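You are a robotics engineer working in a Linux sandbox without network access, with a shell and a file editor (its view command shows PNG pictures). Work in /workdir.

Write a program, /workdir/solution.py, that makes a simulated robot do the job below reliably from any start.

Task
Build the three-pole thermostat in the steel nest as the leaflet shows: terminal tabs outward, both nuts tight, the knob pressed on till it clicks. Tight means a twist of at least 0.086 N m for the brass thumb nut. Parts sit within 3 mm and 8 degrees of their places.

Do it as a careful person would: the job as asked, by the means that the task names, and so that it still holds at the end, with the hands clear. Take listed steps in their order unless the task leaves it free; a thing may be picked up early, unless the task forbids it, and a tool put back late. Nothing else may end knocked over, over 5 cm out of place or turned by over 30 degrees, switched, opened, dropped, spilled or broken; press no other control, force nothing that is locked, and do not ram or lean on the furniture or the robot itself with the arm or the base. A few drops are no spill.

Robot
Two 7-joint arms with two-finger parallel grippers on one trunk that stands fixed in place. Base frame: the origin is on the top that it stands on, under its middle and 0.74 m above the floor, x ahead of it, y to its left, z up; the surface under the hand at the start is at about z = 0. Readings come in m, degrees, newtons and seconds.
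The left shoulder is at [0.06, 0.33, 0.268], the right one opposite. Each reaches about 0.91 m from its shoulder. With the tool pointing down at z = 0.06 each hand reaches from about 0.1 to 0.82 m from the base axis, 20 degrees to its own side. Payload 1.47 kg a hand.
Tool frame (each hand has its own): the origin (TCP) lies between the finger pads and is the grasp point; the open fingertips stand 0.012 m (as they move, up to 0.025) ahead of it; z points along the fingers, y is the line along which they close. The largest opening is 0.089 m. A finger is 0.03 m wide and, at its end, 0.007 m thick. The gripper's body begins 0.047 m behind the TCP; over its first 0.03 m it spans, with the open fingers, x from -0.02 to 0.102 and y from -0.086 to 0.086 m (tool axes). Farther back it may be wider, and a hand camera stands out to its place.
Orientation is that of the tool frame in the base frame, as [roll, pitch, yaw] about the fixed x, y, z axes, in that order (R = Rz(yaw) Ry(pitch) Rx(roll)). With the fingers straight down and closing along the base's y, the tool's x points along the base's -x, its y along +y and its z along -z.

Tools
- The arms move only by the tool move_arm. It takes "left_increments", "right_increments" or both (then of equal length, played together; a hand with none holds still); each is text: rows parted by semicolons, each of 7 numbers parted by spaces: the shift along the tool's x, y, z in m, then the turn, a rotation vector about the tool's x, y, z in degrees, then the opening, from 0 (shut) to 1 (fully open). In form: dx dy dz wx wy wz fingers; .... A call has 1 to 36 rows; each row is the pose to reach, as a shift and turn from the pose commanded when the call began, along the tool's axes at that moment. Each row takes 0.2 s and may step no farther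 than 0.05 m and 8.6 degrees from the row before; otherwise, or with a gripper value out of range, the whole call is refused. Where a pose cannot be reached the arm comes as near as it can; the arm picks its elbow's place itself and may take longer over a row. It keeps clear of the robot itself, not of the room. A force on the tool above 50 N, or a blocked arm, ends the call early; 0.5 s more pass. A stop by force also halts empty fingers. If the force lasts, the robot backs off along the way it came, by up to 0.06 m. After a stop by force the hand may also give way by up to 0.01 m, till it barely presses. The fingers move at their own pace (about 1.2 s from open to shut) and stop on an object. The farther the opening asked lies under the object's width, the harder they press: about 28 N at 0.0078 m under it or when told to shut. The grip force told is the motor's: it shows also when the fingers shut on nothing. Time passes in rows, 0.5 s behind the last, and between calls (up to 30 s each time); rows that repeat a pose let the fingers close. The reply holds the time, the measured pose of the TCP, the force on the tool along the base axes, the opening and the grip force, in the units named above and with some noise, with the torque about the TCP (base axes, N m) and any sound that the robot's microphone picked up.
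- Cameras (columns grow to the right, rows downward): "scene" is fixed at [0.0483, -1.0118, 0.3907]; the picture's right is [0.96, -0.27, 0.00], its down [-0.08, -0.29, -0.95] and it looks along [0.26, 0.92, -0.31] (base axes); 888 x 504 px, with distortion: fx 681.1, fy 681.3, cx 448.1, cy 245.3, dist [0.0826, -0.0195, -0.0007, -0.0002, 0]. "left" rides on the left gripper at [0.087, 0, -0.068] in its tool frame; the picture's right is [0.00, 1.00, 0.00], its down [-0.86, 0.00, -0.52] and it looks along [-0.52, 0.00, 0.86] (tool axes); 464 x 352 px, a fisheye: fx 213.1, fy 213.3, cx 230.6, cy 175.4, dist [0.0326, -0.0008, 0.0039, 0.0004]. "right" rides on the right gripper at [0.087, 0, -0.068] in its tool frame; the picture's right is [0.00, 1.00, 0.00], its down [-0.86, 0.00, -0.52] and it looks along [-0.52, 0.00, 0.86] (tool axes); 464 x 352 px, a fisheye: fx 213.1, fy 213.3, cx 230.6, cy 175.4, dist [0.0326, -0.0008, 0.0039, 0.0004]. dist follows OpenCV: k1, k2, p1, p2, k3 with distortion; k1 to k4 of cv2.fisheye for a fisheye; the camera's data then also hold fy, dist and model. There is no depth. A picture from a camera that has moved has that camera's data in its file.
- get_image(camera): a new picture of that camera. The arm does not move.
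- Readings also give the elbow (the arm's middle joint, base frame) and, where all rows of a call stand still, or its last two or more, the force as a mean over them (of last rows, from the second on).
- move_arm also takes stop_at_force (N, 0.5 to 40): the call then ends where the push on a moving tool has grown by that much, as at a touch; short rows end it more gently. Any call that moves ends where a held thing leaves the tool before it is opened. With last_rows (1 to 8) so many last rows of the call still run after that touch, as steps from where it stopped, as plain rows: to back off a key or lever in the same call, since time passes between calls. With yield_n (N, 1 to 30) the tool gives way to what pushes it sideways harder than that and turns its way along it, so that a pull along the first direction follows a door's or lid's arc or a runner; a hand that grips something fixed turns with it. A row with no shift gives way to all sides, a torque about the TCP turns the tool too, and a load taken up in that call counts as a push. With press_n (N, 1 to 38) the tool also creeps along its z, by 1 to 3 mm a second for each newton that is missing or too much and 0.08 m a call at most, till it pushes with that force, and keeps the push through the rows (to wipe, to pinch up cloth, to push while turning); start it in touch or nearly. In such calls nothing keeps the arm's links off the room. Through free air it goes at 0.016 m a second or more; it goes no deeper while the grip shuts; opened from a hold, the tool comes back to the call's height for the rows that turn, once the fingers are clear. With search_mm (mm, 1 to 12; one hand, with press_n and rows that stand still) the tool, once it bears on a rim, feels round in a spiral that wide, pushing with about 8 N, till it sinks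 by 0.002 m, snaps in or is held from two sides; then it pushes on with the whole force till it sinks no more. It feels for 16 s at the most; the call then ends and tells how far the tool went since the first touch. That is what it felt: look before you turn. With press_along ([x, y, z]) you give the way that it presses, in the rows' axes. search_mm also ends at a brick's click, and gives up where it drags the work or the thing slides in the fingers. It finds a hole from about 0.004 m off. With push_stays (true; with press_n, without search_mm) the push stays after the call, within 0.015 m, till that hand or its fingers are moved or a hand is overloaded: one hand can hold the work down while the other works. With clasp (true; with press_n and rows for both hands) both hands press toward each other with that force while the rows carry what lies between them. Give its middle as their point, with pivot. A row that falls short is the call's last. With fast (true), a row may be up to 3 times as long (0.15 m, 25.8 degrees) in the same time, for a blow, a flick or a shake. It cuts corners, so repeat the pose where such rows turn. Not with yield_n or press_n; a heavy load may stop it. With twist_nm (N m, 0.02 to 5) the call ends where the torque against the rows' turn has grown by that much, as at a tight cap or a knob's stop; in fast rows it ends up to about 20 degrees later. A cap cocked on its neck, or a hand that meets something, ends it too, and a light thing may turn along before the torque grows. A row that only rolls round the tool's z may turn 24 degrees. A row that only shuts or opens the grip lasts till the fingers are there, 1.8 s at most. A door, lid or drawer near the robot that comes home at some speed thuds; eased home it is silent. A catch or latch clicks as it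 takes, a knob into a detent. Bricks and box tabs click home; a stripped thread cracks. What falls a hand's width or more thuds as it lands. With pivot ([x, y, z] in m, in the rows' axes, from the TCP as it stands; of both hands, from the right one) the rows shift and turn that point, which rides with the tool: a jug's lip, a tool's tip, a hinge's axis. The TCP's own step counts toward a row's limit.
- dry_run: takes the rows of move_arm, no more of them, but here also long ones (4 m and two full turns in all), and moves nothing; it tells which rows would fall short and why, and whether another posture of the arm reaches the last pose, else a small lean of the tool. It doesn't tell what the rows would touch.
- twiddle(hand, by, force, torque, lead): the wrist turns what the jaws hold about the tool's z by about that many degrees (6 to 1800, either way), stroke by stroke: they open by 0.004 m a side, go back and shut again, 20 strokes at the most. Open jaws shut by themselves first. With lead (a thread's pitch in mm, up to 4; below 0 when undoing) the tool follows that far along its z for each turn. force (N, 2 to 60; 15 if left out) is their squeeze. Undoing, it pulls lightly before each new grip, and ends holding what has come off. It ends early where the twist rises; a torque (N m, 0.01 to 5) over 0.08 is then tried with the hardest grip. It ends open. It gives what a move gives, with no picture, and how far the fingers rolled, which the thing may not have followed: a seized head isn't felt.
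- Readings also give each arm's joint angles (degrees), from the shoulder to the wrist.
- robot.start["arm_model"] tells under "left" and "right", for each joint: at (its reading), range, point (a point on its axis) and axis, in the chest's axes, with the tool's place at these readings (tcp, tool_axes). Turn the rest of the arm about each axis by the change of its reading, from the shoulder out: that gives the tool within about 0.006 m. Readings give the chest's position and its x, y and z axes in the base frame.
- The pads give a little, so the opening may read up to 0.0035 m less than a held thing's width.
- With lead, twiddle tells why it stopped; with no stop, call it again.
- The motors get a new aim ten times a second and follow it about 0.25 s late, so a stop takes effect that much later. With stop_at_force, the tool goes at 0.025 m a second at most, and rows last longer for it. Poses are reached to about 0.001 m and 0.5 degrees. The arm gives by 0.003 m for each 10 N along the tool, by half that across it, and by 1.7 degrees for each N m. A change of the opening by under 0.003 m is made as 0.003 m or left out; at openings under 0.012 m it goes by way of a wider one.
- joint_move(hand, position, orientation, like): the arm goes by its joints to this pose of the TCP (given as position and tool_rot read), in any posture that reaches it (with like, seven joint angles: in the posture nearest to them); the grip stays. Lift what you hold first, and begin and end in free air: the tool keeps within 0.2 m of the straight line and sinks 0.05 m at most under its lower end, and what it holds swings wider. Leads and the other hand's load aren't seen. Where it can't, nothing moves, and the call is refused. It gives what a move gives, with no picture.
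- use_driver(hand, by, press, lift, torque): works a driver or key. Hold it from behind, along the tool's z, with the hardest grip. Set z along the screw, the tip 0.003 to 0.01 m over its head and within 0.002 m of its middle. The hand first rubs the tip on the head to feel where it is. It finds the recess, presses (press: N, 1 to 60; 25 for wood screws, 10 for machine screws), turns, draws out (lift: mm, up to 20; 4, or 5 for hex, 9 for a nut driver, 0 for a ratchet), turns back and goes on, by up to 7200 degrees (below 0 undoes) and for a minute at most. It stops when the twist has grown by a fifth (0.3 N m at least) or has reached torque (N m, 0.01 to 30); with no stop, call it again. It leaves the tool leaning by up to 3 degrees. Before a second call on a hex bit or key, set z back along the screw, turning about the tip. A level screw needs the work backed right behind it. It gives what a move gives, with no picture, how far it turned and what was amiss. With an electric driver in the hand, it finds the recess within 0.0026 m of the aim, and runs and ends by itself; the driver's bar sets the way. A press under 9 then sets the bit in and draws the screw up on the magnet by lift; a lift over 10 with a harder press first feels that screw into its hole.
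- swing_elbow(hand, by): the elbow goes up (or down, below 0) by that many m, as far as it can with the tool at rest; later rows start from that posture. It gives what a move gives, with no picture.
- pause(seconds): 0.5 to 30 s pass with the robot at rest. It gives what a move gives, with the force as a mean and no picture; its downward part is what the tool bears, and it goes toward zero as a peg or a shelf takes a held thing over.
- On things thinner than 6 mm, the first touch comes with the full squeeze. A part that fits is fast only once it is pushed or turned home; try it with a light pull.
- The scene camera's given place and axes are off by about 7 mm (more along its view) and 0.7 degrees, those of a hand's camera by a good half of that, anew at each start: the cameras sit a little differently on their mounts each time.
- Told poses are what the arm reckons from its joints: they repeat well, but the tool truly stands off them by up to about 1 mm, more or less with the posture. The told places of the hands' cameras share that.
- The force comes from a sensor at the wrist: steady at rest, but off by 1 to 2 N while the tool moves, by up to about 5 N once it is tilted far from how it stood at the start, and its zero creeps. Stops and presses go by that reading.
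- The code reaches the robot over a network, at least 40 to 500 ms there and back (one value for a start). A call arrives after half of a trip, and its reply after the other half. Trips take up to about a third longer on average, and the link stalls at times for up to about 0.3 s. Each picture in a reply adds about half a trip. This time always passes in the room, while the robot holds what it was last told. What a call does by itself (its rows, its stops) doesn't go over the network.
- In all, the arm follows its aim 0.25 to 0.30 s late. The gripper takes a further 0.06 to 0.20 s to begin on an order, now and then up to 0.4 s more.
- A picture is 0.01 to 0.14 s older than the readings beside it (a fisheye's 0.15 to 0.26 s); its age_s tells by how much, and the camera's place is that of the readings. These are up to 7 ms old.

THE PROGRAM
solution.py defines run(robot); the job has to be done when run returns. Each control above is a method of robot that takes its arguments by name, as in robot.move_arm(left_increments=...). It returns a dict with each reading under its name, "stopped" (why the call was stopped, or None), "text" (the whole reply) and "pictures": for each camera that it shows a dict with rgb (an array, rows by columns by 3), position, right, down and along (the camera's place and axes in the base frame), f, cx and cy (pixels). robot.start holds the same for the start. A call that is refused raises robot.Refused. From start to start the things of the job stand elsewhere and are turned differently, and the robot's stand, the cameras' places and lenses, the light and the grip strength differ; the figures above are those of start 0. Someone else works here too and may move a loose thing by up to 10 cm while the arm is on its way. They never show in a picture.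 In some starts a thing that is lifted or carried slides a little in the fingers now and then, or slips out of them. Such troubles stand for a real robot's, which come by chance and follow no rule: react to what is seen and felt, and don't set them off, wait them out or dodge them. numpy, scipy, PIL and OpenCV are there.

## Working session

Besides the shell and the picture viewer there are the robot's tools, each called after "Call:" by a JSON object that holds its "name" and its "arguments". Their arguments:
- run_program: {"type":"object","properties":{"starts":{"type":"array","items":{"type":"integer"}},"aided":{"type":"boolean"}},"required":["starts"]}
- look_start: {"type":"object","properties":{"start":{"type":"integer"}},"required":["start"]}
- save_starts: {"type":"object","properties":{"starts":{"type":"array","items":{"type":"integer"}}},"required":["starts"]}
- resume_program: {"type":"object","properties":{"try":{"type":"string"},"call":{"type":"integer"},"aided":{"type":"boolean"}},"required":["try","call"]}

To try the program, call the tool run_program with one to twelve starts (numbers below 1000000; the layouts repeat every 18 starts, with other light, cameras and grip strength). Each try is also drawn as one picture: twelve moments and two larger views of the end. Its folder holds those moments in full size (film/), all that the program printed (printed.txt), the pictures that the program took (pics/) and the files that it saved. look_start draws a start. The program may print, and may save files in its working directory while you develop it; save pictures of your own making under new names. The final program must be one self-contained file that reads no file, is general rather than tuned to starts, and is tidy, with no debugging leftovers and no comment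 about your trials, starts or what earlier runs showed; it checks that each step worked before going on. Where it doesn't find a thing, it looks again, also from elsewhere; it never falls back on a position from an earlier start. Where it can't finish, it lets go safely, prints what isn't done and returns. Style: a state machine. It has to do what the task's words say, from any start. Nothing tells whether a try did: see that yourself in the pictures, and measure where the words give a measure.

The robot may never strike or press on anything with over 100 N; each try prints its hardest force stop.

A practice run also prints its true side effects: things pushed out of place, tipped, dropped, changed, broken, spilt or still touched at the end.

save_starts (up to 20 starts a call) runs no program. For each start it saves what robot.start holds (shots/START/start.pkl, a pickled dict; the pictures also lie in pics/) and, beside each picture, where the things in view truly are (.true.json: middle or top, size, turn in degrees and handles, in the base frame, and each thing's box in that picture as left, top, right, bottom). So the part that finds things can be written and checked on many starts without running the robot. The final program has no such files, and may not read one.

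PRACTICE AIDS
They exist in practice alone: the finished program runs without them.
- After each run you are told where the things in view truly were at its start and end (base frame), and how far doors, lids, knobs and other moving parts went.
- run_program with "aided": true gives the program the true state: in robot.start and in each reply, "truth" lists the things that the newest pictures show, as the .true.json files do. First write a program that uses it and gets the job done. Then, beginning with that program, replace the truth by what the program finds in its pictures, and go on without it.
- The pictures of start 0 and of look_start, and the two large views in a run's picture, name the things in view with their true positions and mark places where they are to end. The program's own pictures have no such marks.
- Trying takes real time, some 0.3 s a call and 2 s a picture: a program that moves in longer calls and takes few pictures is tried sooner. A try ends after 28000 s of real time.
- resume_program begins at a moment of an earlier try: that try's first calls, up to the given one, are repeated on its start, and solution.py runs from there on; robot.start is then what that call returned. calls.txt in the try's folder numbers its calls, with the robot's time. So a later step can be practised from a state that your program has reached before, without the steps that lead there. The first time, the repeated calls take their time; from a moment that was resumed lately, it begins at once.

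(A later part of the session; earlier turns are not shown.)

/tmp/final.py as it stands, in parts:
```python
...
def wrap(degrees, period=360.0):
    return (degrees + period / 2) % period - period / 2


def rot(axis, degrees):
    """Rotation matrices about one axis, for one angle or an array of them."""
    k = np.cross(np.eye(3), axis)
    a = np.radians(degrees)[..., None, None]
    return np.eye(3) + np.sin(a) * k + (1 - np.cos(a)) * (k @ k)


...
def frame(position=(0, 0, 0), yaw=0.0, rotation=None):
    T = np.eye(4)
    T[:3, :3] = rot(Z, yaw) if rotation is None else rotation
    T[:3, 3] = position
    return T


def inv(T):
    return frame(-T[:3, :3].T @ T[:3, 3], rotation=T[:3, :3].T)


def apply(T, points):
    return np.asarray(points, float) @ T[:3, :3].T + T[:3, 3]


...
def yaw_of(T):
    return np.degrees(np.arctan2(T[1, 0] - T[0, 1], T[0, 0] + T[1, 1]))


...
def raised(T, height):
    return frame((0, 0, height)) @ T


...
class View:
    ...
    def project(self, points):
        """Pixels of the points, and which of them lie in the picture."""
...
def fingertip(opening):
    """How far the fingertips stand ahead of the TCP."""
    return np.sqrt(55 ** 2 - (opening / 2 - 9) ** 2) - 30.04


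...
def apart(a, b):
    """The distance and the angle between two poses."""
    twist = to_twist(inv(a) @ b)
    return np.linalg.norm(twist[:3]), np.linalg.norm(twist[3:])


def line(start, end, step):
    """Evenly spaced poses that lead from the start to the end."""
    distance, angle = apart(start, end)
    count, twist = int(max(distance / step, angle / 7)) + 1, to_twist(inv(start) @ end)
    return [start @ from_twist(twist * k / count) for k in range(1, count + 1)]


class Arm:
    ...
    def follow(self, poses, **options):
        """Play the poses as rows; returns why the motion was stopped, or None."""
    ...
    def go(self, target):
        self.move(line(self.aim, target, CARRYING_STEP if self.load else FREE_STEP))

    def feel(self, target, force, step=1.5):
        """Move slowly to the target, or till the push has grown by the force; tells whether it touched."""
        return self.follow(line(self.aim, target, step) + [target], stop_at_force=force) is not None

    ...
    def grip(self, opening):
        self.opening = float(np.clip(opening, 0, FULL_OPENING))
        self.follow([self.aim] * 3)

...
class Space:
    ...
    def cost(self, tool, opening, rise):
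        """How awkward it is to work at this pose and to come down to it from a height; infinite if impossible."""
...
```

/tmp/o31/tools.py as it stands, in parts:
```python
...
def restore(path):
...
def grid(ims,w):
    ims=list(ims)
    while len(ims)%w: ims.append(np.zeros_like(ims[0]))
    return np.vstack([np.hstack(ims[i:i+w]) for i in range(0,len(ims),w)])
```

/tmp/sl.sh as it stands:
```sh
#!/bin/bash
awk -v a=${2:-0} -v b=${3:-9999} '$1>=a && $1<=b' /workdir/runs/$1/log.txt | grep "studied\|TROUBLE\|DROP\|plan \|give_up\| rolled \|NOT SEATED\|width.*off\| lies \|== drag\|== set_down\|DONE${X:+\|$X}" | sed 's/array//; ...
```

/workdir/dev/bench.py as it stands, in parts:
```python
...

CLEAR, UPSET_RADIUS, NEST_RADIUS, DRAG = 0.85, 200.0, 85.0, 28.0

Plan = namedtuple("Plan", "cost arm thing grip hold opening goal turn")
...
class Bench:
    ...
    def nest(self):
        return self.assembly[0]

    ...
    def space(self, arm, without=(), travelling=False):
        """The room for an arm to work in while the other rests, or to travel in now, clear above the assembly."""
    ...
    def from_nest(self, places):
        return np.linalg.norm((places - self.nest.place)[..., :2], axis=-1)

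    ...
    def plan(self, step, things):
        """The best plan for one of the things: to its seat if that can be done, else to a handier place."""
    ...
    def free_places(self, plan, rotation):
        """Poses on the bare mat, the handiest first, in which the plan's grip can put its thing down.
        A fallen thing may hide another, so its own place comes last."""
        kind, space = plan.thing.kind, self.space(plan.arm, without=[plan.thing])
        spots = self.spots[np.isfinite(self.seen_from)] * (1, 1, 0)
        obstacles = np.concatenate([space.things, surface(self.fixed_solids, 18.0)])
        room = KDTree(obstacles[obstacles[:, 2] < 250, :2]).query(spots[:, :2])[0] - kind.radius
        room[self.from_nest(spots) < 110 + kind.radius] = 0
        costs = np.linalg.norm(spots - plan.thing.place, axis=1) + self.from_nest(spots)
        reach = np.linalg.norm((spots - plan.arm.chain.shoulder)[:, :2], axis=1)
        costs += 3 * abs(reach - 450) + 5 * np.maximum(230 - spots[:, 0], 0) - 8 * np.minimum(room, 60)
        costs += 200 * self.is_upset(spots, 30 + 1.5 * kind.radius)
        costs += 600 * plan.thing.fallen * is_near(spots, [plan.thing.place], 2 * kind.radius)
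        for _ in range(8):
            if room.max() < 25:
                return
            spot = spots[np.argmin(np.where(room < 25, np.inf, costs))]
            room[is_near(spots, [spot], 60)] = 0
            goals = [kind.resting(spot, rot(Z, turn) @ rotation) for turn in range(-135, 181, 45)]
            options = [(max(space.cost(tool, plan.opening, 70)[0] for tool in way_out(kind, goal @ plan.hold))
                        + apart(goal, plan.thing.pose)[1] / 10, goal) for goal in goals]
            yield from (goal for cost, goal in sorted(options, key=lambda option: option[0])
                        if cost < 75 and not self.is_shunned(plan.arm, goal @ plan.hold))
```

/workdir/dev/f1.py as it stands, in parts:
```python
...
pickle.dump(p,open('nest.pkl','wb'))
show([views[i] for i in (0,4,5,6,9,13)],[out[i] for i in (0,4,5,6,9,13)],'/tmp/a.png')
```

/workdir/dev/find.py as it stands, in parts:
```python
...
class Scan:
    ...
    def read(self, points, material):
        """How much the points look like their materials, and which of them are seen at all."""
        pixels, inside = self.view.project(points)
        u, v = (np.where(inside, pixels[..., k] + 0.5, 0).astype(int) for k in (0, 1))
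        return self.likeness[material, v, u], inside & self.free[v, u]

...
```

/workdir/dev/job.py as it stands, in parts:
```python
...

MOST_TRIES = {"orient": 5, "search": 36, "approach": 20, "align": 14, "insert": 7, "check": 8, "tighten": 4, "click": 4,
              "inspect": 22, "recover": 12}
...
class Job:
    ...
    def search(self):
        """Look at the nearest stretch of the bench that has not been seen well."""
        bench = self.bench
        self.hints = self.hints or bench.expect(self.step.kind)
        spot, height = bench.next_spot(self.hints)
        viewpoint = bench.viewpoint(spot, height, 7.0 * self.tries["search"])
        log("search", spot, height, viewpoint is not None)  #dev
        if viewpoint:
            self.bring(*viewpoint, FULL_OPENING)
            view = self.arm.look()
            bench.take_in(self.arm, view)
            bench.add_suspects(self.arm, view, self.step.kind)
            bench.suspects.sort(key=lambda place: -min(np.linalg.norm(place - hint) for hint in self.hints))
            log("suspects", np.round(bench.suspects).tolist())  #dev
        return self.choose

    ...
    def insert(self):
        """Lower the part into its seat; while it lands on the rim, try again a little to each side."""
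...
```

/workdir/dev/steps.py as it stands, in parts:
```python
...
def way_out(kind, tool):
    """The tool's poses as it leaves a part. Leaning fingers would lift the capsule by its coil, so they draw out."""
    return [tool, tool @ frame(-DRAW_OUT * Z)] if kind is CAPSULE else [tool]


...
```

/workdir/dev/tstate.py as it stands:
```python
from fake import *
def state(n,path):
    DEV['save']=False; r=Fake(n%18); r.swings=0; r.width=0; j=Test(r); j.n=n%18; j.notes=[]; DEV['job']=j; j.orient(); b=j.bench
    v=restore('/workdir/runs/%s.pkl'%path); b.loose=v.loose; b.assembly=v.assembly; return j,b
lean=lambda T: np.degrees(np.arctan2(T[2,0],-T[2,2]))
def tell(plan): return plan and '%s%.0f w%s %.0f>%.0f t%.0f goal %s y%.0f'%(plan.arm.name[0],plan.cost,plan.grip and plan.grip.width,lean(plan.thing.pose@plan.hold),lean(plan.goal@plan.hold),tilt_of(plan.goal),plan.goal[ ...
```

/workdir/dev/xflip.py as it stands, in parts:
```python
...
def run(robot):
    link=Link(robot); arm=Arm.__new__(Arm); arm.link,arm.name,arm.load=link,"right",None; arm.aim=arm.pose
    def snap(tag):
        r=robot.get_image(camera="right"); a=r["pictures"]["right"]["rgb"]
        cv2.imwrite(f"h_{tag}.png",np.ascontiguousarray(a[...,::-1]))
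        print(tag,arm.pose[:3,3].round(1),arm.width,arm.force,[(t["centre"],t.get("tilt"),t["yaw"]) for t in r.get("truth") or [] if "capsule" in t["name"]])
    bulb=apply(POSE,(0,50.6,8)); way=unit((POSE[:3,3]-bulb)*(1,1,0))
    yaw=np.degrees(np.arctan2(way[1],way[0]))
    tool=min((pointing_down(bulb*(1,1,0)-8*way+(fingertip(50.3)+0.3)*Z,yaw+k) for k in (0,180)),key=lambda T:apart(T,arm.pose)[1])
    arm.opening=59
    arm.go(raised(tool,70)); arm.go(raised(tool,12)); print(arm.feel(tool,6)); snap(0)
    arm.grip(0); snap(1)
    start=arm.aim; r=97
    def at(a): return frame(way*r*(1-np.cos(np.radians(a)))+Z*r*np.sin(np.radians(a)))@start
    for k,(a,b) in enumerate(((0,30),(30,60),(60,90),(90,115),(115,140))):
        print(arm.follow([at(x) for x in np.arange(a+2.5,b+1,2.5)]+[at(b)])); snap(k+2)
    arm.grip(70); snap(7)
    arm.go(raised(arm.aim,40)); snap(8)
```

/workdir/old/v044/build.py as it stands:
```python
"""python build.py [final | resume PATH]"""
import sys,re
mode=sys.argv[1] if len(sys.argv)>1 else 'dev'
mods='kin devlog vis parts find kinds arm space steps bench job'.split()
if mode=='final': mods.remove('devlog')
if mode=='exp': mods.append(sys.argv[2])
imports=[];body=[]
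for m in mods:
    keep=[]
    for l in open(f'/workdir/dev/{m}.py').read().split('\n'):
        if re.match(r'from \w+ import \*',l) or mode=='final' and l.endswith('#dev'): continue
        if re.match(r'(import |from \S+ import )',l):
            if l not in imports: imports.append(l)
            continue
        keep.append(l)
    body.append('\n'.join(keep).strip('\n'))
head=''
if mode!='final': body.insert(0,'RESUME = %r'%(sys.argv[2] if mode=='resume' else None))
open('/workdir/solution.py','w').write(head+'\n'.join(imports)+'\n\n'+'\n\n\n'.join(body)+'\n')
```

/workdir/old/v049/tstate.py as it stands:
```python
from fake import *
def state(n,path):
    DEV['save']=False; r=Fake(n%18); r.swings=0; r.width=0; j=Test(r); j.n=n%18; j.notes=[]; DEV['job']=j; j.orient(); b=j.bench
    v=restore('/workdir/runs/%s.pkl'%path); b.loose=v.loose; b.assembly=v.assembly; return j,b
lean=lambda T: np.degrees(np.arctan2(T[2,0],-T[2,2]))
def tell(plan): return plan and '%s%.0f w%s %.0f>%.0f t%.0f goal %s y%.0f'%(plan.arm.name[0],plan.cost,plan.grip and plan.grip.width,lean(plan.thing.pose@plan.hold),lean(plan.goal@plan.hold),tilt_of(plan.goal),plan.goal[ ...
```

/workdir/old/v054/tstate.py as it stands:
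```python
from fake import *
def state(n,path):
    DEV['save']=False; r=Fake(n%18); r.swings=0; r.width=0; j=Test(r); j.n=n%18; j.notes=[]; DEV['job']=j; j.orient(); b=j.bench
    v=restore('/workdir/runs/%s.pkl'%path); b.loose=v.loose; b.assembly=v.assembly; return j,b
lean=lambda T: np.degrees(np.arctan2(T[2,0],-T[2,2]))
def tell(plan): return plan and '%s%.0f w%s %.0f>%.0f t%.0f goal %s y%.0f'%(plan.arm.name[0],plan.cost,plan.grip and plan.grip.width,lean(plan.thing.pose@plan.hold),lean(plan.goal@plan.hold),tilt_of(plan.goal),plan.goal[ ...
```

Call:
{"name": "resume_program", "arguments": {"try": "054_start12", "call": 116, "aided": true}}

```text
start 12: the program ran to its end; ended at 390 s after 20 calls; force stops 0; side effects: none; picture: runs/059_start12/film.png
truly, at the start (base frame, m): ceramic switch body middle [0.472, 0.012, 0.036], turned 59.0 degrees; brass terminal middle [0.141, 0.13, 0.013], turned -93.0 degrees; brass terminal middle [0.142, 0.086, 0.013], turned -88.0 degrees; brass terminal middle [0.143, 0.041, 0.013], turned -83.0 degrees; brass terminal middle [0.187, 0.131, 0.013], turned -93.0 degrees; brass terminal middle [0.188, 0.087, 0.013], turned -88.0 degrees; brass terminal middle [0.189, 0.042, 0.013], turned -83.0 degrees; contact bridge middle [0.313, 0.258, 0.02], turned -67.0 degrees; contact bridge middle [0.328, 0.217, 0.02], turned -71.0 degrees; contact bridge middle [0.343, 0.176, 0.02], turned -75.0 degrees; pusher yoke middle [0.419, -0.237, 0.005], turned -173.0 degrees; sensor capsule middle [0.452, -0.126, 0.008], turned -87.0 degrees; spindle bracket middle [0.25, -0.301, 0.016], turned 156.0 degrees; brass thumb nut middle [0.299, -0.134, 0.005], turned 139.0 degrees; brass thumb nut middle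 [0.062, -0.155, 0.005], turned -123.0 degrees; dial knob middle [0.23, -0.216, 0.01], turned -100.0 degrees
truly, at the end (base frame, m): ceramic switch body middle [0.472, 0.013, 0.036], turned 59.0 degrees; brass terminal middle [0.141, 0.13, 0.013], turned -93.0 degrees; brass terminal middle [0.142, 0.086, 0.013], turned -88.0 degrees; brass terminal middle [0.143, 0.041, 0.013], turned -83.0 degrees; brass terminal middle [0.187, 0.131, 0.013], turned -93.0 degrees; brass terminal middle [0.188, 0.087, 0.013], turned -88.0 degrees; brass terminal middle [0.189, 0.042, 0.013], turned -83.0 degrees; contact bridge middle [0.313, 0.258, 0.02], turned -67.0 degrees; contact bridge middle [0.328, 0.217, 0.02], turned -71.0 degrees; contact bridge middle [0.343, 0.176, 0.02], turned -75.0 degrees; pusher yoke middle [0.419, -0.234, 0.005], turned -170.0 degrees; sensor capsule middle [0.473, -0.137, 0.008], turned -36.0 degrees; spindle bracket middle [0.25, -0.301, 0.016], turned 156.0 degrees; brass thumb nut middle [0.299, -0.134, 0.005], turned 139.0 degrees; dial knob middle [0.23, -0.216, 0.01], turned -100.0 degrees; leaflet middle [0.667, 0.027, 0.133], turned -89.0 degrees
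False
0 [ 421.4 -356.4   23.4] 59.2 [0.6 0.5 0.1] [([0.435, -0.302, 0.008], 173, -15.0)]
1 [ 421.4 -356.4   23.5] 50.0 [0.5 0.5 0.3] [([0.435, -0.302, 0.008], 173, -15.0)]
None
2 [ 424.5 -343.7   71.2] 50.0 [ 0.5  0.6 -0.5] [([0.438, -0.289, 0.056], 174, -15.0)]
None
3 [ 433.8 -309.5  107.1] 50.0 [ 0.4  0.8 -0.5] [([0.448, -0.255, 0.092], 174, -15.0)]
None
4 [ 446.5 -262.4  119.8] 50.0 [ 0.1  0.4 -0.2] [([0.46, -0.208, 0.104], 174, -15.0)]
None
5 [ 457.2 -223.4  110.6] 50.0 [ 0.3  0.7 -0.4] [([0.471, -0.169, 0.095], 174, -15.0)]
None
6 [ 466.5 -190.5   84.7] 50.0 [ 0.2  0.7 -0.4] [([0.48, -0.137, 0.069], 174, -15.0)]
7 [ 466.4 -190.5   84.7] 69.9 [0.1 0.5 0. ] [([0.473, -0.137, 0.008], 173, -36.0)]
8 [ 466.3 -190.7  124.8] 69.9 [ 0.4  0.8 -0.2] [([0.473, -0.137, 0.008], 173, -36.0)]
```

```bash
cd /workdir/dev; python - <<'E'
s=open('xflip.py').read()
s=s[:s.index("    start=arm.aim; r=97")]
s+='''    arm.load=True
    arm.go(raised(arm.aim,120))
    def about(T,axis,a):
        p=apply(T,(0,0,fingertip(50.3)-2.5)); return frame(p)@frame(rotation=rot(axis,a))@frame(-p)@T
    turn=wrap(180-yaw); arm.go(about(arm.aim,Z,turn)); way=-X
    print(yaw_of(arm.aim@frame(rotation=rot(X,180.))),arm.joints)
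    arm.go(about(arm.aim,np.cross(Z,way),70)); snap(2)
    print(arm.feel(raised(arm.aim,-50),5)); snap(3)
    start=arm.aim; r=99
    def at(a): return frame(way*r*(np.cos(np.radians(63))-np.cos(np.radians(a)))+Z*r*(np.sin(np.radians(a))-np.sin(np.radians(63))))@start
    for k,(a,b) in enumerate(((63,78),(78,93),(93,108),(108,123))):
        arm.aim=at(a)
        print(arm.follow([at(x) for x in np.arange(a+1.5,b+0.1,1.5)],press_n=8,press_along=(-start[2,:3]).tolist())); snap(k+4)
    arm.aim=arm.pose
    arm.grip(62); snap(8)
    arm.go(raised(arm.aim,40)); snap(9)
'''
open('xflip.py','w').write(s)
E
python build.py exp xflip
```

```text
(no output)
```

Call:
{"name": "resume_program", "arguments": {"try": "054_start12", "call": 116, "aided": true}}

```text
start 12: the program ran to its end; ended at 391 s after 25 calls; force stops 0; side effects: none; picture: runs/060_start12/film.png
truly, at the start (base frame, m): ceramic switch body middle [0.472, 0.012, 0.036], turned 59.0 degrees; brass terminal middle [0.141, 0.13, 0.013], turned -93.0 degrees; brass terminal middle [0.142, 0.086, 0.013], turned -88.0 degrees; brass terminal middle [0.143, 0.041, 0.013], turned -83.0 degrees; brass terminal middle [0.187, 0.131, 0.013], turned -93.0 degrees; brass terminal middle [0.188, 0.087, 0.013], turned -88.0 degrees; brass terminal middle [0.189, 0.042, 0.013], turned -83.0 degrees; contact bridge middle [0.313, 0.258, 0.02], turned -67.0 degrees; contact bridge middle [0.328, 0.217, 0.02], turned -71.0 degrees; contact bridge middle [0.343, 0.176, 0.02], turned -75.0 degrees; pusher yoke middle [0.419, -0.237, 0.005], turned -173.0 degrees; sensor capsule middle [0.452, -0.126, 0.008], turned -87.0 degrees; spindle bracket middle [0.25, -0.301, 0.016], turned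 156.0 degrees; brass thumb nut middle [0.299, -0.134, 0.005], turned 139.0 degrees; brass thumb nut middle [0.062, -0.155, 0.005], turned -123.0 degrees; dial knob middle [0.23, -0.216, 0.01], turned -100.0 degrees
truly, at the end (base frame, m): ceramic switch body middle [0.472, 0.013, 0.036], turned 59.0 degrees; brass terminal middle [0.141, 0.13, 0.013], turned -93.0 degrees; brass terminal middle [0.142, 0.086, 0.013], turned -88.0 degrees; brass terminal middle [0.143, 0.041, 0.013], turned -83.0 degrees; brass terminal middle [0.187, 0.131, 0.013], turned -93.0 degrees; brass terminal middle [0.188, 0.087, 0.013], turned -88.0 degrees; brass terminal middle [0.189, 0.042, 0.013], turned -83.0 degrees; contact bridge middle [0.313, 0.258, 0.02], turned -67.0 degrees; contact bridge middle [0.328, 0.217, 0.02], turned -71.0 degrees; contact bridge middle [0.343, 0.176, 0.02], turned -75.0 degrees; pusher yoke middle [0.419, -0.234, 0.005], turned -170.0 degrees; sensor capsule middle [0.454, -0.356, 0.008], turned 101.0 degrees; spindle bracket middle [0.25, -0.301, 0.016], turned 156.0 degrees
False
0 [ 421.4 -356.4   23.4] 59.2 [0.6 0.5 0.1] [([0.435, -0.302, 0.008], 173, -15.0)]
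1 [ 421.4 -356.4   23.5] 50.0 [0.5 0.5 0.3] [([0.435, -0.302, 0.008], 173, -15.0)]
-0.003279480171388975 [ 71.7 -44.3 -70.6 143.  -47.3  64.4  33.2]
2 [ 402.5 -355.5  130.4] 50.0 [ 0.2  0.5 -0.6] [([0.397, -0.356, 0.073], 118, 90.0)]
False
3 [ 402.5 -355.9  129.3] 50.0 [ 0.3  0.9 -0.2] [([0.396, -0.356, 0.072], 118, 90.0)]
None
4 [ 402.5 -355.9  129.3] 50.0 [ 0.1  0.6 -0.3] [([0.396, -0.356, 0.072], 118, 90.0)]
None
5 [ 401.7 -356.3  129.2] 50.0 [ 0.2  0.7 -0.5] [([0.396, -0.357, 0.072], 118, 90.0)]
None
6 [ 401.8 -356.2  129.2] 50.0 [ 0.3  0.7 -0.5] [([0.396, -0.357, 0.072], 118, 90.0)]
None
7 [ 401.8 -356.2  129.2] 50.0 [ 0.3  0.6 -0.5] [([0.396, -0.357, 0.072], 118, 90.0)]
8 [ 401.8 -356.3  129.2] 62.199999999999996 [ 0.3  0.6 -0.1] [([0.454, -0.356, 0.008], 173, 101.0)]
9 [ 401.6 -355.5  167.6] 62.199999999999996 [ 0.2  0.7 -0.3] [([0.454, -0.356, 0.008], 173, 101.0)]
```

```bash
cd /workdir/dev; sed -i 's/    print(yaw_of(arm.aim@frame(rotation=rot(X,180.))),arm.joints)/    arm.go(frame((190,-150,0))@arm.aim); print(arm.joints)/' xflip.py; python build.py exp xflip
```

```text
(no output)
```

Call:
{"name": "resume_program", "arguments": {"try": "054_start12", "call": 116, "aided": true}}

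```text
start 12: the program ran to its end; ended at 409 s after 26 calls; force stops 0; side effects: none; picture: runs/061_start12/film.png
truly, at the start (base frame, m): ceramic switch body middle [0.472, 0.012, 0.036], turned 59.0 degrees; brass terminal middle [0.141, 0.13, 0.013], turned -93.0 degrees; brass terminal middle [0.142, 0.086, 0.013], turned -88.0 degrees; brass terminal middle [0.143, 0.041, 0.013], turned -83.0 degrees; brass terminal middle [0.187, 0.131, 0.013], turned -93.0 degrees; brass terminal middle [0.188, 0.087, 0.013], turned -88.0 degrees; brass terminal middle [0.189, 0.042, 0.013], turned -83.0 degrees; contact bridge middle [0.313, 0.258, 0.02], turned -67.0 degrees; contact bridge middle [0.328, 0.217, 0.02], turned -71.0 degrees; contact bridge middle [0.343, 0.176, 0.02], turned -75.0 degrees; pusher yoke middle [0.419, -0.237, 0.005], turned -173.0 degrees; sensor capsule middle [0.452, -0.126, 0.008], turned -87.0 degrees; spindle bracket middle [0.25, -0.301, 0.016], turned 156.0 degrees; brass thumb nut middle [0.299, -0.134, 0.005], turned 139.0 degrees; brass thumb nut middle [0.062, -0.155, 0.005], turned -123.0 degrees; dial knob middle [0.23, -0.216, 0.01], turned -100.0 degrees
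truly, at the end (base frame, m): ceramic switch body middle [0.472, 0.013, 0.036], turned 59.0 degrees; brass terminal middle [0.141, 0.13, 0.013], turned -93.0 degrees; brass terminal middle [0.142, 0.086, 0.013], turned -88.0 degrees; brass terminal middle [0.143, 0.041, 0.013], turned -83.0 degrees; brass terminal middle [0.187, 0.131, 0.013], turned -93.0 degrees; brass terminal middle [0.188, 0.087, 0.013], turned -88.0 degrees; brass terminal middle [0.189, 0.042, 0.013], turned -83.0 degrees; contact bridge middle [0.313, 0.258, 0.02], turned -67.0 degrees; contact bridge middle [0.328, 0.217, 0.02], turned -71.0 degrees; contact bridge middle [0.343, 0.176, 0.02], turned -75.0 degrees; pusher yoke middle [0.419, -0.234, 0.005], turned -170.0 degrees; sensor capsule middle [0.46, -0.507, 0.008], turned 91.0 degrees; spindle bracket middle [0.25, -0.301, 0.016], turned 156.0 degrees
False
0 [ 421.4 -356.4   23.4] 59.2 [0.6 0.5 0.1] [([0.435, -0.302, 0.008], 173, -15.0)]
1 [ 421.4 -356.4   23.5] 50.0 [0.4 0.5 0.4] [([0.435, -0.302, 0.008], 173, -15.0)]
[ 110.2  -50.6 -108.1   94.6  -50.4   73.    12.1]
2 [ 591.5 -506.2  130.1] 50.0 [ 0.3  0.5 -0.6] [([0.587, -0.506, 0.072], 116, 90.0)]
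False
3 [ 591.9 -506.4   80.8] 50.0 [1.  0.5 1.3] [([0.571, -0.506, 0.035], 140, 90.0)]
None
4 [ 567.2 -506.2   69.4] 50.0 [0.1 0.6 0.3] [([0.542, -0.506, 0.028], 148, 90.0)]
None
5 [ 541.9 -506.    53. ] 50.0 [1.1 0.5 1. ] [([0.512, -0.506, 0.019], 160, 90.0)]
None
6 [ 516.  -505.3   32.7] 50.0 [0.9 0.4 2.9] [([0.484, -0.505, 0.009], 174, 90.0)]
None
7 [ 494.2 -506.2   24. ] 50.0 [-0.3 -1.7  9.9] [([0.461, -0.506, 0.008], 173, 90.0)]
8 [ 493.7 -506.2   24. ] 62.199999999999996 [ 0.3  0.5 -0.2] [([0.46, -0.507, 0.008], 173, 91.0)]
9 [ 492.4 -506.4   57.5] 62.199999999999996 [ 0.5  0.8 -0.5] [([0.46, -0.507, 0.008], 173, 91.0)]
```

```bash
cd /workdir/dev; python - <<'E'
s=open('xflip.py').read()
s=s[:s.index("    arm.go(about(arm.aim,np.cross(Z,way),70))")]
s+='''    arm.go(about(arm.aim,np.cross(Z,way),85)); snap(2)
    print(arm.feel(raised(arm.aim,-32),2.5)); snap(3)
    for k in range(3):
        print(arm.follow(line(arm.aim,frame(22*way)@arm.aim,2.0),press_n=5,press_along=(-arm.aim[2,:3]).tolist())); arm.aim=arm.pose; snap(k+4)
    arm.grip(62); snap(8)
    arm.go(raised(arm.aim,40)); snap(9)
'''
open('xflip.py','w').write(s)
E
python build.py exp xflip
```

```text
(no output)
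```

Call:
{"name": "resume_program", "arguments": {"try": "054_start12", "call": 116, "aided": true}}

```text
start 12: the program crashed; ended at 386 s after 10 calls; force stops 0; side effects: tp capsule is still touched; picture: runs/062_start12/film.png
truly, at the start (base frame, m): ceramic switch body middle [0.472, 0.012, 0.036], turned 59.0 degrees; brass terminal middle [0.141, 0.13, 0.013], turned -93.0 degrees; brass terminal middle [0.142, 0.086, 0.013], turned -88.0 degrees; brass terminal middle [0.143, 0.041, 0.013], turned -83.0 degrees; brass terminal middle [0.187, 0.131, 0.013], turned -93.0 degrees; brass terminal middle [0.188, 0.087, 0.013], turned -88.0 degrees; brass terminal middle [0.189, 0.042, 0.013], turned -83.0 degrees; contact bridge middle [0.313, 0.258, 0.02], turned -67.0 degrees; contact bridge middle [0.328, 0.217, 0.02], turned -71.0 degrees; contact bridge middle [0.343, 0.176, 0.02], turned -75.0 degrees; pusher yoke middle [0.419, -0.237, 0.005], turned -173.0 degrees; sensor capsule middle [0.452, -0.126, 0.008], turned -87.0 degrees; spindle bracket middle [0.25, -0.301, 0.016], turned 156.0 degrees; brass thumb nut middle [0.299, -0.134, 0.005], turned 139.0 degrees; brass thumb nut middle [0.062, -0.155, 0.005], turned -123.0 degrees; dial knob middle [0.23, -0.216, 0.01], turned -100.0 degrees
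truly, at the end (base frame, m): ceramic switch body middle [0.472, 0.013, 0.036], turned 59.0 degrees; brass terminal middle [0.141, 0.13, 0.013], turned -93.0 degrees; brass terminal middle [0.142, 0.086, 0.013], turned -88.0 degrees; brass terminal middle [0.143, 0.041, 0.013], turned -83.0 degrees; brass terminal middle [0.187, 0.131, 0.013], turned -93.0 degrees; brass terminal middle [0.188, 0.087, 0.013], turned -88.0 degrees; brass terminal middle [0.189, 0.042, 0.013], turned -83.0 degrees; contact bridge middle [0.313, 0.258, 0.02], turned -67.0 degrees; contact bridge middle [0.328, 0.217, 0.02], turned -71.0 degrees; contact bridge middle [0.343, 0.176, 0.02], turned -75.0 degrees; pusher yoke middle [0.419, -0.234, 0.005], turned -170.0 degrees; sensor capsule middle [0.598, -0.509, 0.083], turned 90.0 degrees; spindle bracket middle [0.25, -0.301, 0.016], turned 156.0 degrees
False
0 [ 421.4 -356.4   23.4] 59.2 [0.6 0.5 0.1] [([0.435, -0.302, 0.008], 173, -15.0)]
1 [ 421.4 -356.4   23.5] 50.0 [0.5 0.5 0.3] [([0.435, -0.302, 0.008], 173, -15.0)]
[ 110.2  -50.7 -108.    94.5  -50.4   73.2   12.1]
Traceback (most recent call last):
  File "solution.py", line 2495, in run
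    arm.go(about(arm.aim,np.cross(Z,way),85)); snap(2)
    ~~~~~~^^^^^^^^^^^^^^^^^^^^^^^^^^^^^^^^^^^
  File "solution.py", line 1120, in go
    self.move(line(self.aim, target, CARRYING_STEP if self.load else FREE_STEP))
    ~~~~~~~~~^^^^^^^^^^^^^^^^^^^^^^^^^^^^^^^^^^^^^^^^^^^^^^^^^^^^^^^^^^^^^^^^^^^
  File "solution.py", line 1117, in move
    raise Trouble(stopped)
<run_path>.Trouble: stopped in row 15 (right hand): the arm was blocked (forearm on something outside); the commanded pose is now the measured one
```

```bash
cd /workdir/dev; cp ../old/v054/steps.py steps.py; diff ../old/v049/steps.py steps.py; diff ../old/v049/job.py job.py;  diff ../old/v049/bench.py bench.py; diff ../old/v049/find.py find.py | head -40
```

```text
6c6
< NO_GAIN = 400.0
---
> NO_GAIN, DRAW_OUT = 400.0, 60.0
64a65
>     farthest = 40 if thing.kind.small else 75 if thing.kind is CAPSULE else 56
67c68
<         if end <= max(0, tilt_of(thing.pose) - 30) and fall < (40 if thing.kind.small else 56):
---
>         if end <= max(0, tilt_of(thing.pose) - 30) and fall < farthest:
107a109,113
> 
> 
> def way_out(kind, tool):
>     """The tool's poses as it leaves a part. Leaning fingers would lift the capsule by its coil, so they draw out."""
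>     return [tool, tool @ frame(-DRAW_OUT * Z)] if kind is CAPSULE else [tool]
7c7
< HOVER = 12.0
---
> HOVER, PADS_GIVE = 12.0, 4.3
208c208
<         if blocked or abs(arm.width - plan.grip.width + 0.5) > 2.5:
---
>         if blocked or not -min(PADS_GIVE, 0.3 * plan.grip.width + 0.5) < arm.width - plan.grip.width < 2:
231a232,235
>     @property
>     def holding(self):
>         return self.arm.load and self.arm.width > self.plan.grip.width - PADS_GIVE - 0.5
> 
233c237
<         if self.arm.width < self.plan.grip.width - 4:
---
>         if not self.holding:
402a407
>         arm.go(way_out(thing.kind, arm.aim)[-1])
416c421
<         if arm.load and arm.width > self.plan.grip.width - 4:
---
>         if self.holding:
467c467,468
<         """Poses on the bare mat, the handiest first, in which the plan's grip can put its thing down."""
---
>         """Poses on the bare mat, the handiest first, in which the plan's grip can put its thing down.
>         A fallen thing may hide another, so its own place comes last."""
476a478
>         costs += 600 * plan.thing.fallen * is_near(spots, [plan.thing.place], 2 * kind.radius)
483,484c485,486
<             options = [(space.cost(goal @ plan.hold, plan.opening, 70)[0] + apart(goal, plan.thing.pose)[1] / 10, goal)
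<                        for goal in goals]
---
>             options = [(max(space.cost(tool, plan.opening, 70)[0] for tool in way_out(kind, goal @ plan.hold))
>                         + apart(goal, plan.thing.pose)[1] / 10, goal) for goal in goals]
223,224c223
<         shown, bare = self.shows(grid, reach), self.bare(grid, supports)[0]
<         labels, count = ndimage.label(ndimage.binary_opening(shown & (bare < 0.4), np.ones((4, 4))))
---
>         shown, odd, alike = self.shows(grid, reach), 1 - self.bare(grid, supports)[0], self.read(grid, bulk.material)[0]
226,230c225,231
<         for blob in (labels == i for i in range(1, count + 1)):
<             if 0.3 < blob.sum() / face < 5 and self.read(grid[blob], bulk.material)[0].mean() > 0.35:
<                 rim = ndimage.binary_dilation(blob, iterations=3) & ~blob
<                 if (shown * bare)[rim].mean() - bare[blob].mean() > 0.34:
<                     middles.append(grid[blob].mean(0))
---
>         for marked, least in ((odd, 0.3), (np.minimum(odd, alike), 0.6)):
>             labels, count = ndimage.label(ndimage.binary_opening(shown & (marked > 0.6), np.ones((4, 4))))
>             for blob in (labels == i for i in range(1, count + 1)):
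>                 if least < blob.sum() / face < 5 and alike[blob].mean() > 0.35:
>                     rim = ndimage.binary_dilation(blob, iterations=3) & ~blob
>                     if marked[blob].mean() - np.where(shown, marked, 1)[rim].mean() > 0.34:
>                         middles.append(grid[blob].mean(0))
```

```bash
cd /workdir/dev; cp ../old/v049/steps.py steps.py; python - <<'E'
s=open('job.py').read()
s=s.replace("        arm.go(way_out(thing.kind, arm.aim)[-1])\n","")
open('job.py','w').write(s)
s=open('bench.py').read()
old="""            options = [(max(space.cost(tool, plan.opening, 70)[0] for tool in way_out(kind, goal @ plan.hold))
                        + apart(goal, plan.thing.pose)[1] / 10, goal) for goal in goals]
"""
new="""            options = [(space.cost(goal @ plan.hold, plan.opening, 70)[0] + apart(goal, plan.thing.pose)[1] / 10, goal)
                       for goal in goals]
"""
assert old in s
open('bench.py','w').write(s.replace(old,new))
E
n=$(grep "give_up capsule {" ../runs/054_start5/log.txt | awk '{print $1}'); X="true tilted" W=135 /tmp/sl.sh 054_start5 $n 999 | grep -v "== set_down\|~ move_arm\| lies " | head -70
```

```text
504 studied [ 496.5 -185.4 0. ] 3 ('caps(493,-211,20|0.79)', 173.0
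504 == give_up capsule
504 give_up capsule {'recover': 6, 'survey': 1, 'choose': 27, 'inspect': 15, 'approach': 21, 'grasp': 9, 'carry': 13, 'set_down': 9, 'p
504 plan right brac(790,20,52|0.71) (40, 2, 0.0, 0.0) 54 cost 58.7 None [ 613.4 -260.2 0. 0. 0. 7.1] leans 30.0 30.00
512 width 40.00
521 plan right brac(613,-260,7|1.00) (40, 2, 0.0, 0.0) 54 cost 6.9 0 [499.4 30.8 68. -0. -0. -0.0] leans 0.0 0.00
528 width 40.00
528 DONE bracket {'choose': 2, 'approach': 2, 'grasp': 2, 'carry': 2, 'set_down': 1}
530 DROPPING bracket mid [ 561.0 -207.6 154.2]
536 true tilted [('caps', [486, -212, 8], 172), ('brac', [548, -212, 20], 5)]
536 plan right brac(547,-211,6|0.77) (6, 16, 0.0, 0.0) 20 cost 38.4 None [ 491.7 -378.5 0. 0. 0. 6.2] leans 0.0 0.00
547 studied [ 546.0 -209.4 0. ] 3 ('brac(546,-211,6|0.94)', 5.0
547 plan right brac*(546,-211,6|0.94) (39.6) 48.6 cost 41.6 None [ 492.8 -298.4 0.2 0.5 -0.0 5.9] leans -0.0 5.00
556 width 40.00
563 plan right brac(493,-298,6|1.00) (40, 2, 0.0, 0.0) 54 cost 4.7 0 [499.4 30.8 68. -0. -0. -0.0] leans 0.0 0.00
566 true tilted [('caps', [485, -213, 8], 173)]
566 plan right brac(493,-299,6|0.92) (6, 16, 0.0, 0.0) 20 cost 25.5 None [ 491.7 -378.5 0. 0. 0. 5.7] leans 0.0 0.00
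572 width 6.00
579 plan right brac(492,-379,6|1.00) (40, 2, 0.0, 0.0) 54 cost 5.1 0 [499.4 30.8 68. -0. -0. -0.0] leans 0.0 0.00
591 studied [ 492.3 -378.5 0. ] 3 ('brac(508,-374,12|0.29)', 127.0
600 studied [ 564.8 -209.6 -1. ] 3 ('brac(557,-184,14|0.26)', 138.0
609 studied [ 570.9 -387.1 -1. ] 3 ('brac(598,-392,-173|0.32)', 97.0
609 plan right brac(492,-377,5|0.79) (40, 2, 0.0, 0.0) 54 cost 19.3 0 [499.4 30.8 68. -0. -0. -0.0] leans 0.0 0.00
617 width 40.00
617 DONE bracket {'recover': 1, 'survey': 1, 'choose': 7, 'approach': 6, 'inspect': 4, 'grasp': 3, 'carry': 3, 'set_down': 2}
619 DROPPING bracket mid [ 485.9 -345.6 159.2]
625 true tilted [('caps', [485, -213, 8], 173), ('brac', [485, -335, 11], 127)]
634 studied [ 490.1 -336.3 -1. ] 3 ('brac(509,-345,-110|0.30)', 96.0
644 studied [515.3 -25.0 6.2] 3 ('brac(508,-13,17|0.20)', 57.0
657 studied [ 485.5 -209.1 -1. ] 3 ('caps(485,-212,20|0.86)', 173.0
684 studied [ 582.5 -368.1 -1. ] 3 ('caps(591,-361,155|0.14)', 59.0
790 studied [498.1 82.8 6.6] 3 ('caps(471,52,-16|0.17)', 47.0
817 TROUBLE no free way for the left hand
859 == give_up bracket
859 give_up bracket {'recover': 2, 'survey': 2, 'choose': 42, 'inspect': 5, 'search': 37}
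```

```bash
cd /workdir/dev; OMP_NUM_THREADS=1 python tstudy.py 054 5/634 5/591 2>&1 | cut -c1-220; awk '$1>=579 && $1<=634' ../runs/054_start5/log.txt | grep "picture\|shown\|second look" | cut -c1-100
```

```text
5 591 103 [492, -379, 0] old (brac(508,-374,12|0.29), 127.0, ar NEW [] true [(brac, [492, -379, 16], 0)] 38s
5 634 114 [490, -336, -1] old (brac(509,-345,-110|0.30), 96.0, a NEW [] true [(brac, [485, -335, 11], 127)] 39s
 582 1946.0       picture 102_approach wall 2406 cpu 1024
 582 1946.0 second look brac(492,-379,5|0.61) (0.48, 0.91, 225)
 582 1946.0 shown brac(492,-379,5|0.61) (0.48, 0.91, 225)
 584 1952.1       picture 103_inspect wall 2414 cpu 1028
 587 1960.8       picture 104_inspect wall 2421 cpu 1030
 591 1975.5       picture 105_inspect wall 2433 cpu 1034
 594 2009.4       picture 106_inspect wall 2492 cpu 1075
 597 2018.7       picture 107_inspect wall 2500 cpu 1078
 600 2026.7       picture 108_inspect wall 2506 cpu 1079
 603 2060.8       picture 109_inspect wall 2562 cpu 1119
 606 2070.5       picture 110_inspect wall 2571 cpu 1122
 609 2078.6       picture 111_inspect wall 2577 cpu 1123
 613 2115.9       picture 112_approach wall 2634 cpu 1162
 613 2115.9 second look brac(492,-378,5|0.58) (0.45, 0.93, 229)
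 613 2115.9 shown brac(492,-378,5|0.58) (0.45, 0.93, 229)
 625 2139.8       picture 113_survey wall 2652 cpu 1164
 627 2145.7       picture 114_inspect wall 2659 cpu 1168
 630 2155.4       picture 115_inspect wall 2668 cpu 1171
 634 2169.1       picture 116_inspect wall 2680 cpu 1174
```

View /tmp/o.png

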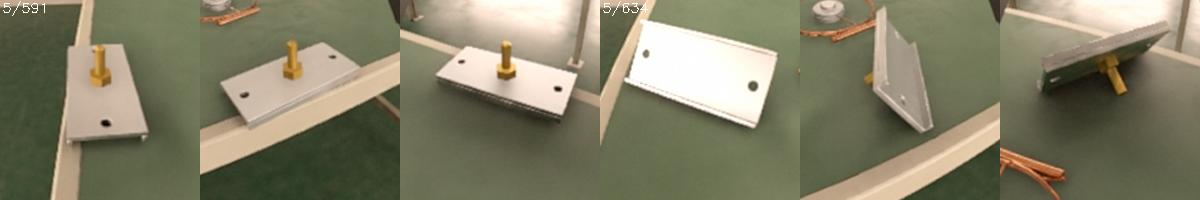

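```bash
cd /workdir/dev; cat > /tmp/t10.py <<'E'
import sys; sys.path.insert(0,'/workdir/dev')
from tstate import *
ims=[]
for d in sys.argv[1:]:
    fs=sorted(glob.glob(f'/workdir/runs/{d}/*.pkl')); fs=fs[6::max(1,len(fs)//40)]
    last=restore(fs[-1]); nest=last.assembly[0].pose
    xs,ys=np.meshgrid(np.arange(-1000,1000,4.),np.arange(520,-760,-4.))
    P=apply(nest,np.stack([xs,ys,0*xs],-1)); layers=[]
    for f in fs:
        v=restore(f); px,ins=v.project(P); u,w=(np.where(ins,px[...,k]+.5,0).astype(int) for k in (0,1))
        o=P-v.eye; ok=ins&(o[...,2]<-0.22*np.linalg.norm(o,axis=-1))&(v.rgb[w,u].max(-1)>25)
        layers.append(np.where(ok[...,None],v.rgb[w,u],np.nan))
    import warnings; warnings.simplefilter('ignore')
    im=np.nan_to_num(np.nanmedian(layers,axis=0)).astype(np.uint8)[...,::-1].copy()
    cv2.rectangle(im,(100,30),(400,230),(0,0,255),1)
    o=apply(inv(nest),np.zeros(3)); cv2.circle(im,(int((o[0]+1000)/4),int((520-o[1])/4)),4,(255,0,255),-1)
    cv2.putText(im,d,(2,12),0,0.45,(255,255,255),1); ims.append(im); print(d,nest[:2,3].round(),round(yaw_of(nest)),o.round())
cv2.imwrite('/tmp/a.png',grid(ims,3))
E
OMP_NUM_THREADS=1 python /tmp/t10.py 054_start5 053_start3 054_start10 054_start12 053_start7 053_start14
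```

```text
054_start5 [499.  31.] 0 [-499.  -31.    0.]
053_start3 [400. -31.] -180 [400. -31.  -0.]
054_start10 [330.   0.] -90 [   0. -330.   -0.]
054_start12 [331. -50.] -90 [ -50. -331.   -0.]
053_start7 [ 331. -100.] -90 [-100. -331.   -0.]
053_start14 [281. -50.] -90 [ -50. -281.   -0.]
```

View /tmp/a.png

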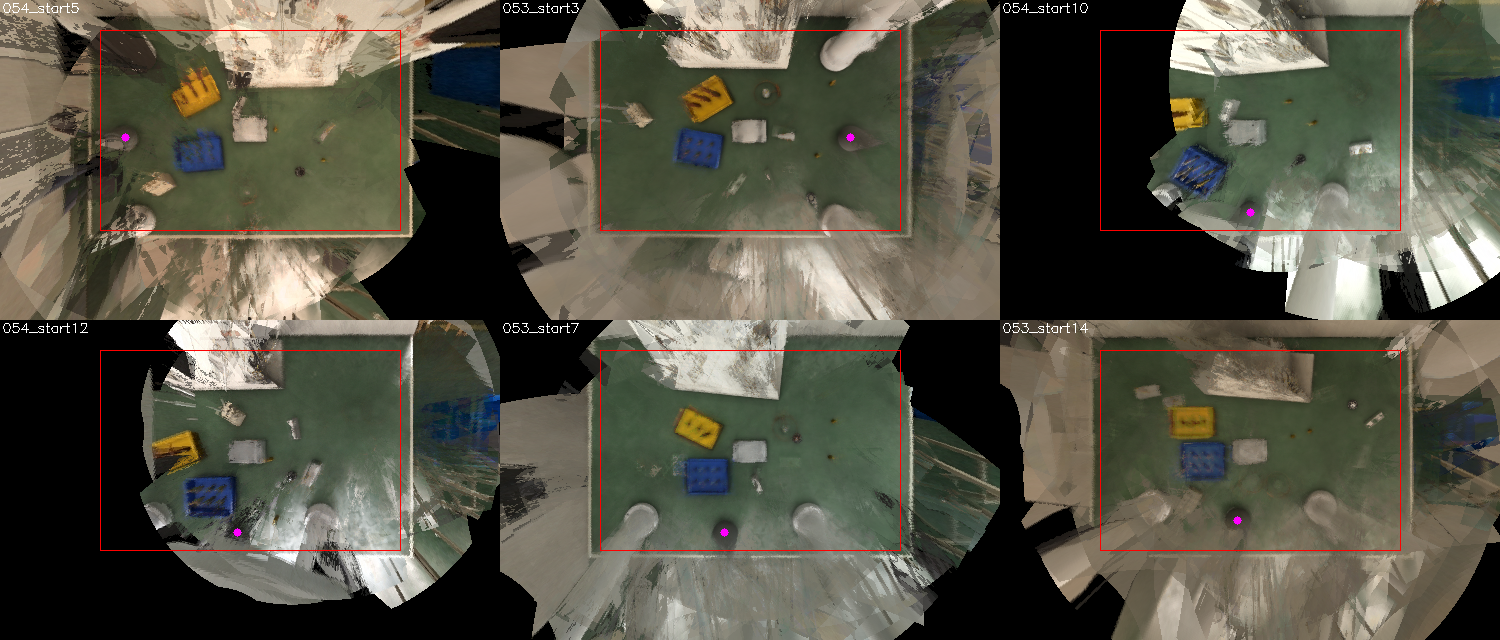

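```bash
cd /workdir/dev; python - <<'E'
s=open('bench.py').read()
old="""        room[self.from_nest(spots) < 110 + kind.radius] = 0
"""
new="""        to_edge = np.min(MAT_HALF_SIZE - abs(apply(inv(self.nest.pose), spots)[:, :2]), axis=1)
        room = np.minimum(room, to_edge - kind.radius - 40)
        room[self.from_nest(spots) < 110 + kind.radius] = 0
"""
assert old in s
s=s.replace(old,new)
old="CLEAR, UPSET_RADIUS, NEST_RADIUS, DRAG = 0.85, 200.0, 85.0, 28.0\n"
assert old in s
s=s.replace(old,old+"MAT_HALF_SIZE = (635.0, 420.0)\n")
open('bench.py','w').write(s)
s=open('job.py').read()
old='''        """Look at the nearest stretch of the bench that has not been seen well."""
        bench = self.bench
'''
new='''        """Look at the nearest stretch of the bench that has not been seen well; now and then begin afresh."""
        bench = self.bench
        if self.tries["search"] % 15 == 0:
            self.hints, bench.inspected = [], []
'''
assert old in s
s=s.replace(old,new).replace('"search": 36','"search": 44')
open('job.py','w').write(s)
E
cat fake.py | head -60; OMP_NUM_THREADS=1 timeout 500 python fake.py 5 3 7 14 2>&1 | tail -12 | cut -c1-260
```

```text
import sys; sys.path.insert(0,'/workdir/dev')
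from tools import *
import job as J, bench as B
from job import *
class Fake:
    class Refused(Exception): pass
    def __init__(s,n):
        s.start=pickle.load(open(f'/workdir/shots/{n}/start.pkl','rb')); s.r=dict(s.start); s.r['text']=''; s.r['stopped']=None
        s.ch={h:Chain(s.start['arm_model'][h],np.array(s.start['chest position'])*1000) for h in('left','right')}; s.t=0
    def T(s,h): return frame(np.array(s.r[h+'_position'])*1000,rotation=Rotation.from_euler('xyz',s.r[h+'_tool_rot'],degrees=True).as_matrix())
    def set(s,h,T,q=None):
        s.r=dict(s.r); s.r[h+'_position']=T[:3,3]/1000; s.r[h+'_tool_rot']=Rotation.from_matrix(T[:3,:3]).as_euler('xyz',degrees=True)
        if q is not None: s.r[h+'_joint angles']=q
    def move_arm(s,**k):
        h='left' if 'left_increments' in k else 'right'; rows=np.array([r.split() for r in k[h+'_increments'].split(';')],float); T0=s.T(h); last=np.zeros(6)
        q=np.array(s.r[h+'_joint angles']); P=frame()
        for r in rows:
            D=from_twist(r[:6]*(1000,1000,1000,1,1,1)); d,a=apart(P,D); P=D
            if d>50 or a>8.6: raise s.Refused('step %.1f %.1f'%(d,a))
            if d+a>1e-3:
                Q=s.ch[h].postures(T0@D,np.arange(-170,171.,2))
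                if len(Q): q=Q[np.argmin(np.linalg.norm(Q-q,axis=1)+0.3*posture_cost(Q))]
                else: print('   unreachable row',h,(T0@D)[:3,3].round())
        s.set(h,T0@D,q); s.t+=0.2*len(rows)+0.7; s.r['time']=s.t
        s.r[h+'_gripper_width']=max(rows[-1,6]*0.0889,s.width/1000 if rows[-1,6]==0 else 0); return s.r
    def swing_elbow(s,hand,by): return s.r
    def joint_move(s,hand,position,orientation,like):
        s.set(hand,s.ch[hand].forward(np.array(like)),np.array(like)); s.swings+=1; return s.r
class Test(Job):
    def orient(s):
        s.bench.lay_out(*FURN[s.n]); s.bench.loose=[Thing(KINDS[k],P) for k,P in layout(s.n)]; s.bench.seen_from[:]=100
        s.bench.take_in=lambda arm,view,e=None: e
        for a in s.arms: a.look=lambda: None
        return s.calibrate
    def calibrate(s):
        for a in sorted(s.arms,key=lambda arm: np.linalg.norm(arm.pose[:3, 3] - s.bench.nest.place)):
            s.bring(a,s.bench.over_nest(a,250),88.9); s.bring(a,s.bench.over_nest(a,50),88.9)
        s.uncalibrated=[]; return s.choose
    def search(s): s.notes.append('NOPLAN '+s.step.name); s.todo[0]=s.step; s.seat=s.bench.fitted(s.step.base)[0].pose@s.step.seat; s.bench.loose=[t for t in s.bench.loose if t is not next((t for t in s.bench.loose if t.kind is s.step.kind),None)]; return s.check
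    def grasp(s):
        s.link.robot.width=s.plan.grip.width; p=s.plan
        s.notes.append('%s%s%d%s'%(s.step.name[:2],p.arm.name[0].upper(),p.cost,'' if p.turn is not None else '*shift(%d,%d)'%tuple(p.goal[:2,3])))
        return super().grasp()
    def locate_load(s,*a,**k): pass
    def align(s): s.seat=s.plan.goal; s.arm.go(s.seat@s.plan.hold); s.arm.grip(s.plan.grip.width+s.step.release); s.arm.load=None; s.arm.go(raised(s.arm.aim,20)); return s.check
    def check(s):
        s.bench.assembly.append(Thing(s.step.kind,s.seat)); s.todo.pop(0); s.tries.clear(); return s.choose
FURN=pickle.load(open('/workdir/dev/furn.pkl','rb'))
if __name__=='__main__':
    verbose='-v' in sys.argv; DEV['save']=False
    for n in [int(a) for a in sys.argv[1:] if a!='-v']:
        t=time.time(); r=Fake(n); r.swings=0; r.width=0; j=Test(r); j.n=n; j.notes=[]; DEV['job']=j; DEV['file']=sys.stdout if verbose else None
        j.run(j.orient); print(n,'t%.0f cpu%.0f sw%d'%(r.t,time.time()-t,r.swings),*j.notes,flush=True)
The thermostat is built.
5 t483 cpu74 sw56 swL32*shift(337,63) swL9 teL39 teL28 teL38 teL29 teL37 teL26 brL27 brL45 brL43 yoL15 caL26 brR41*shift(455,-137) brR14 nuR7 nuR25*shift(455,-97) nuR9 knR1
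The thermostat is built.
3 t422 cpu137 sw67 swR56*shift(433,-189) swR8 teR47 teR30 teR42 teR27 teR44 teR25 brR17 brR29 brR29 yoR18 caR21 brR19 nuR8 nuR49*shift(274,51) nuR13 knL44*shift(233,-68) knL3
The thermostat is built.
7 t552 cpu55 sw22 swR57 teR42 teR30 teR39 teR30 teR36 teR27 brR16 brR28 brR31 yoL10 caL27 brL26 nuR10 nuR45 knR3
The thermostat is built.
14 t598 cpu83 sw20 swL61*shift(515,275) swL8 teL65 teR28 teR44 teR31 teR50 teR34 brR16 brR31 brR38 yoR73 caL33*shift(395,74) caL25 brL13 nuL20 nuL30 knR4
```

```bash
cd /workdir/dev; python build.py final; python /tmp/lint.py /workdir/solution.py; awk 'length>120' /workdir/solution.py | wc -l; grep -n "log(\|DEV\|#dev\|truth\|open(" /workdir/solution.py; cp /workdir/solution.py ../old/final063.py; mkdir -p ../old/v063; cp *.py ../old/v063/; wc -l /workdir/solution.py
```

```text
unused top []
unused methods []
unused attrs {'__doc__'}
undefined top side
long [] lines 2379
['# Each material against the bench mat: log lightness, log red/green, log blue/green, then the spread of each.']
0
622:        return np.exp(np.log(0.06 + 0.94 * share) @ self.weights)
746:        tint = np.log((cv2.GaussianBlur(view.rgb, (0, 0), 0.6) + 6) / (mat + 6)).astype(np.float32) @ TO_TINT.T
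2379 /workdir/solution.py
```

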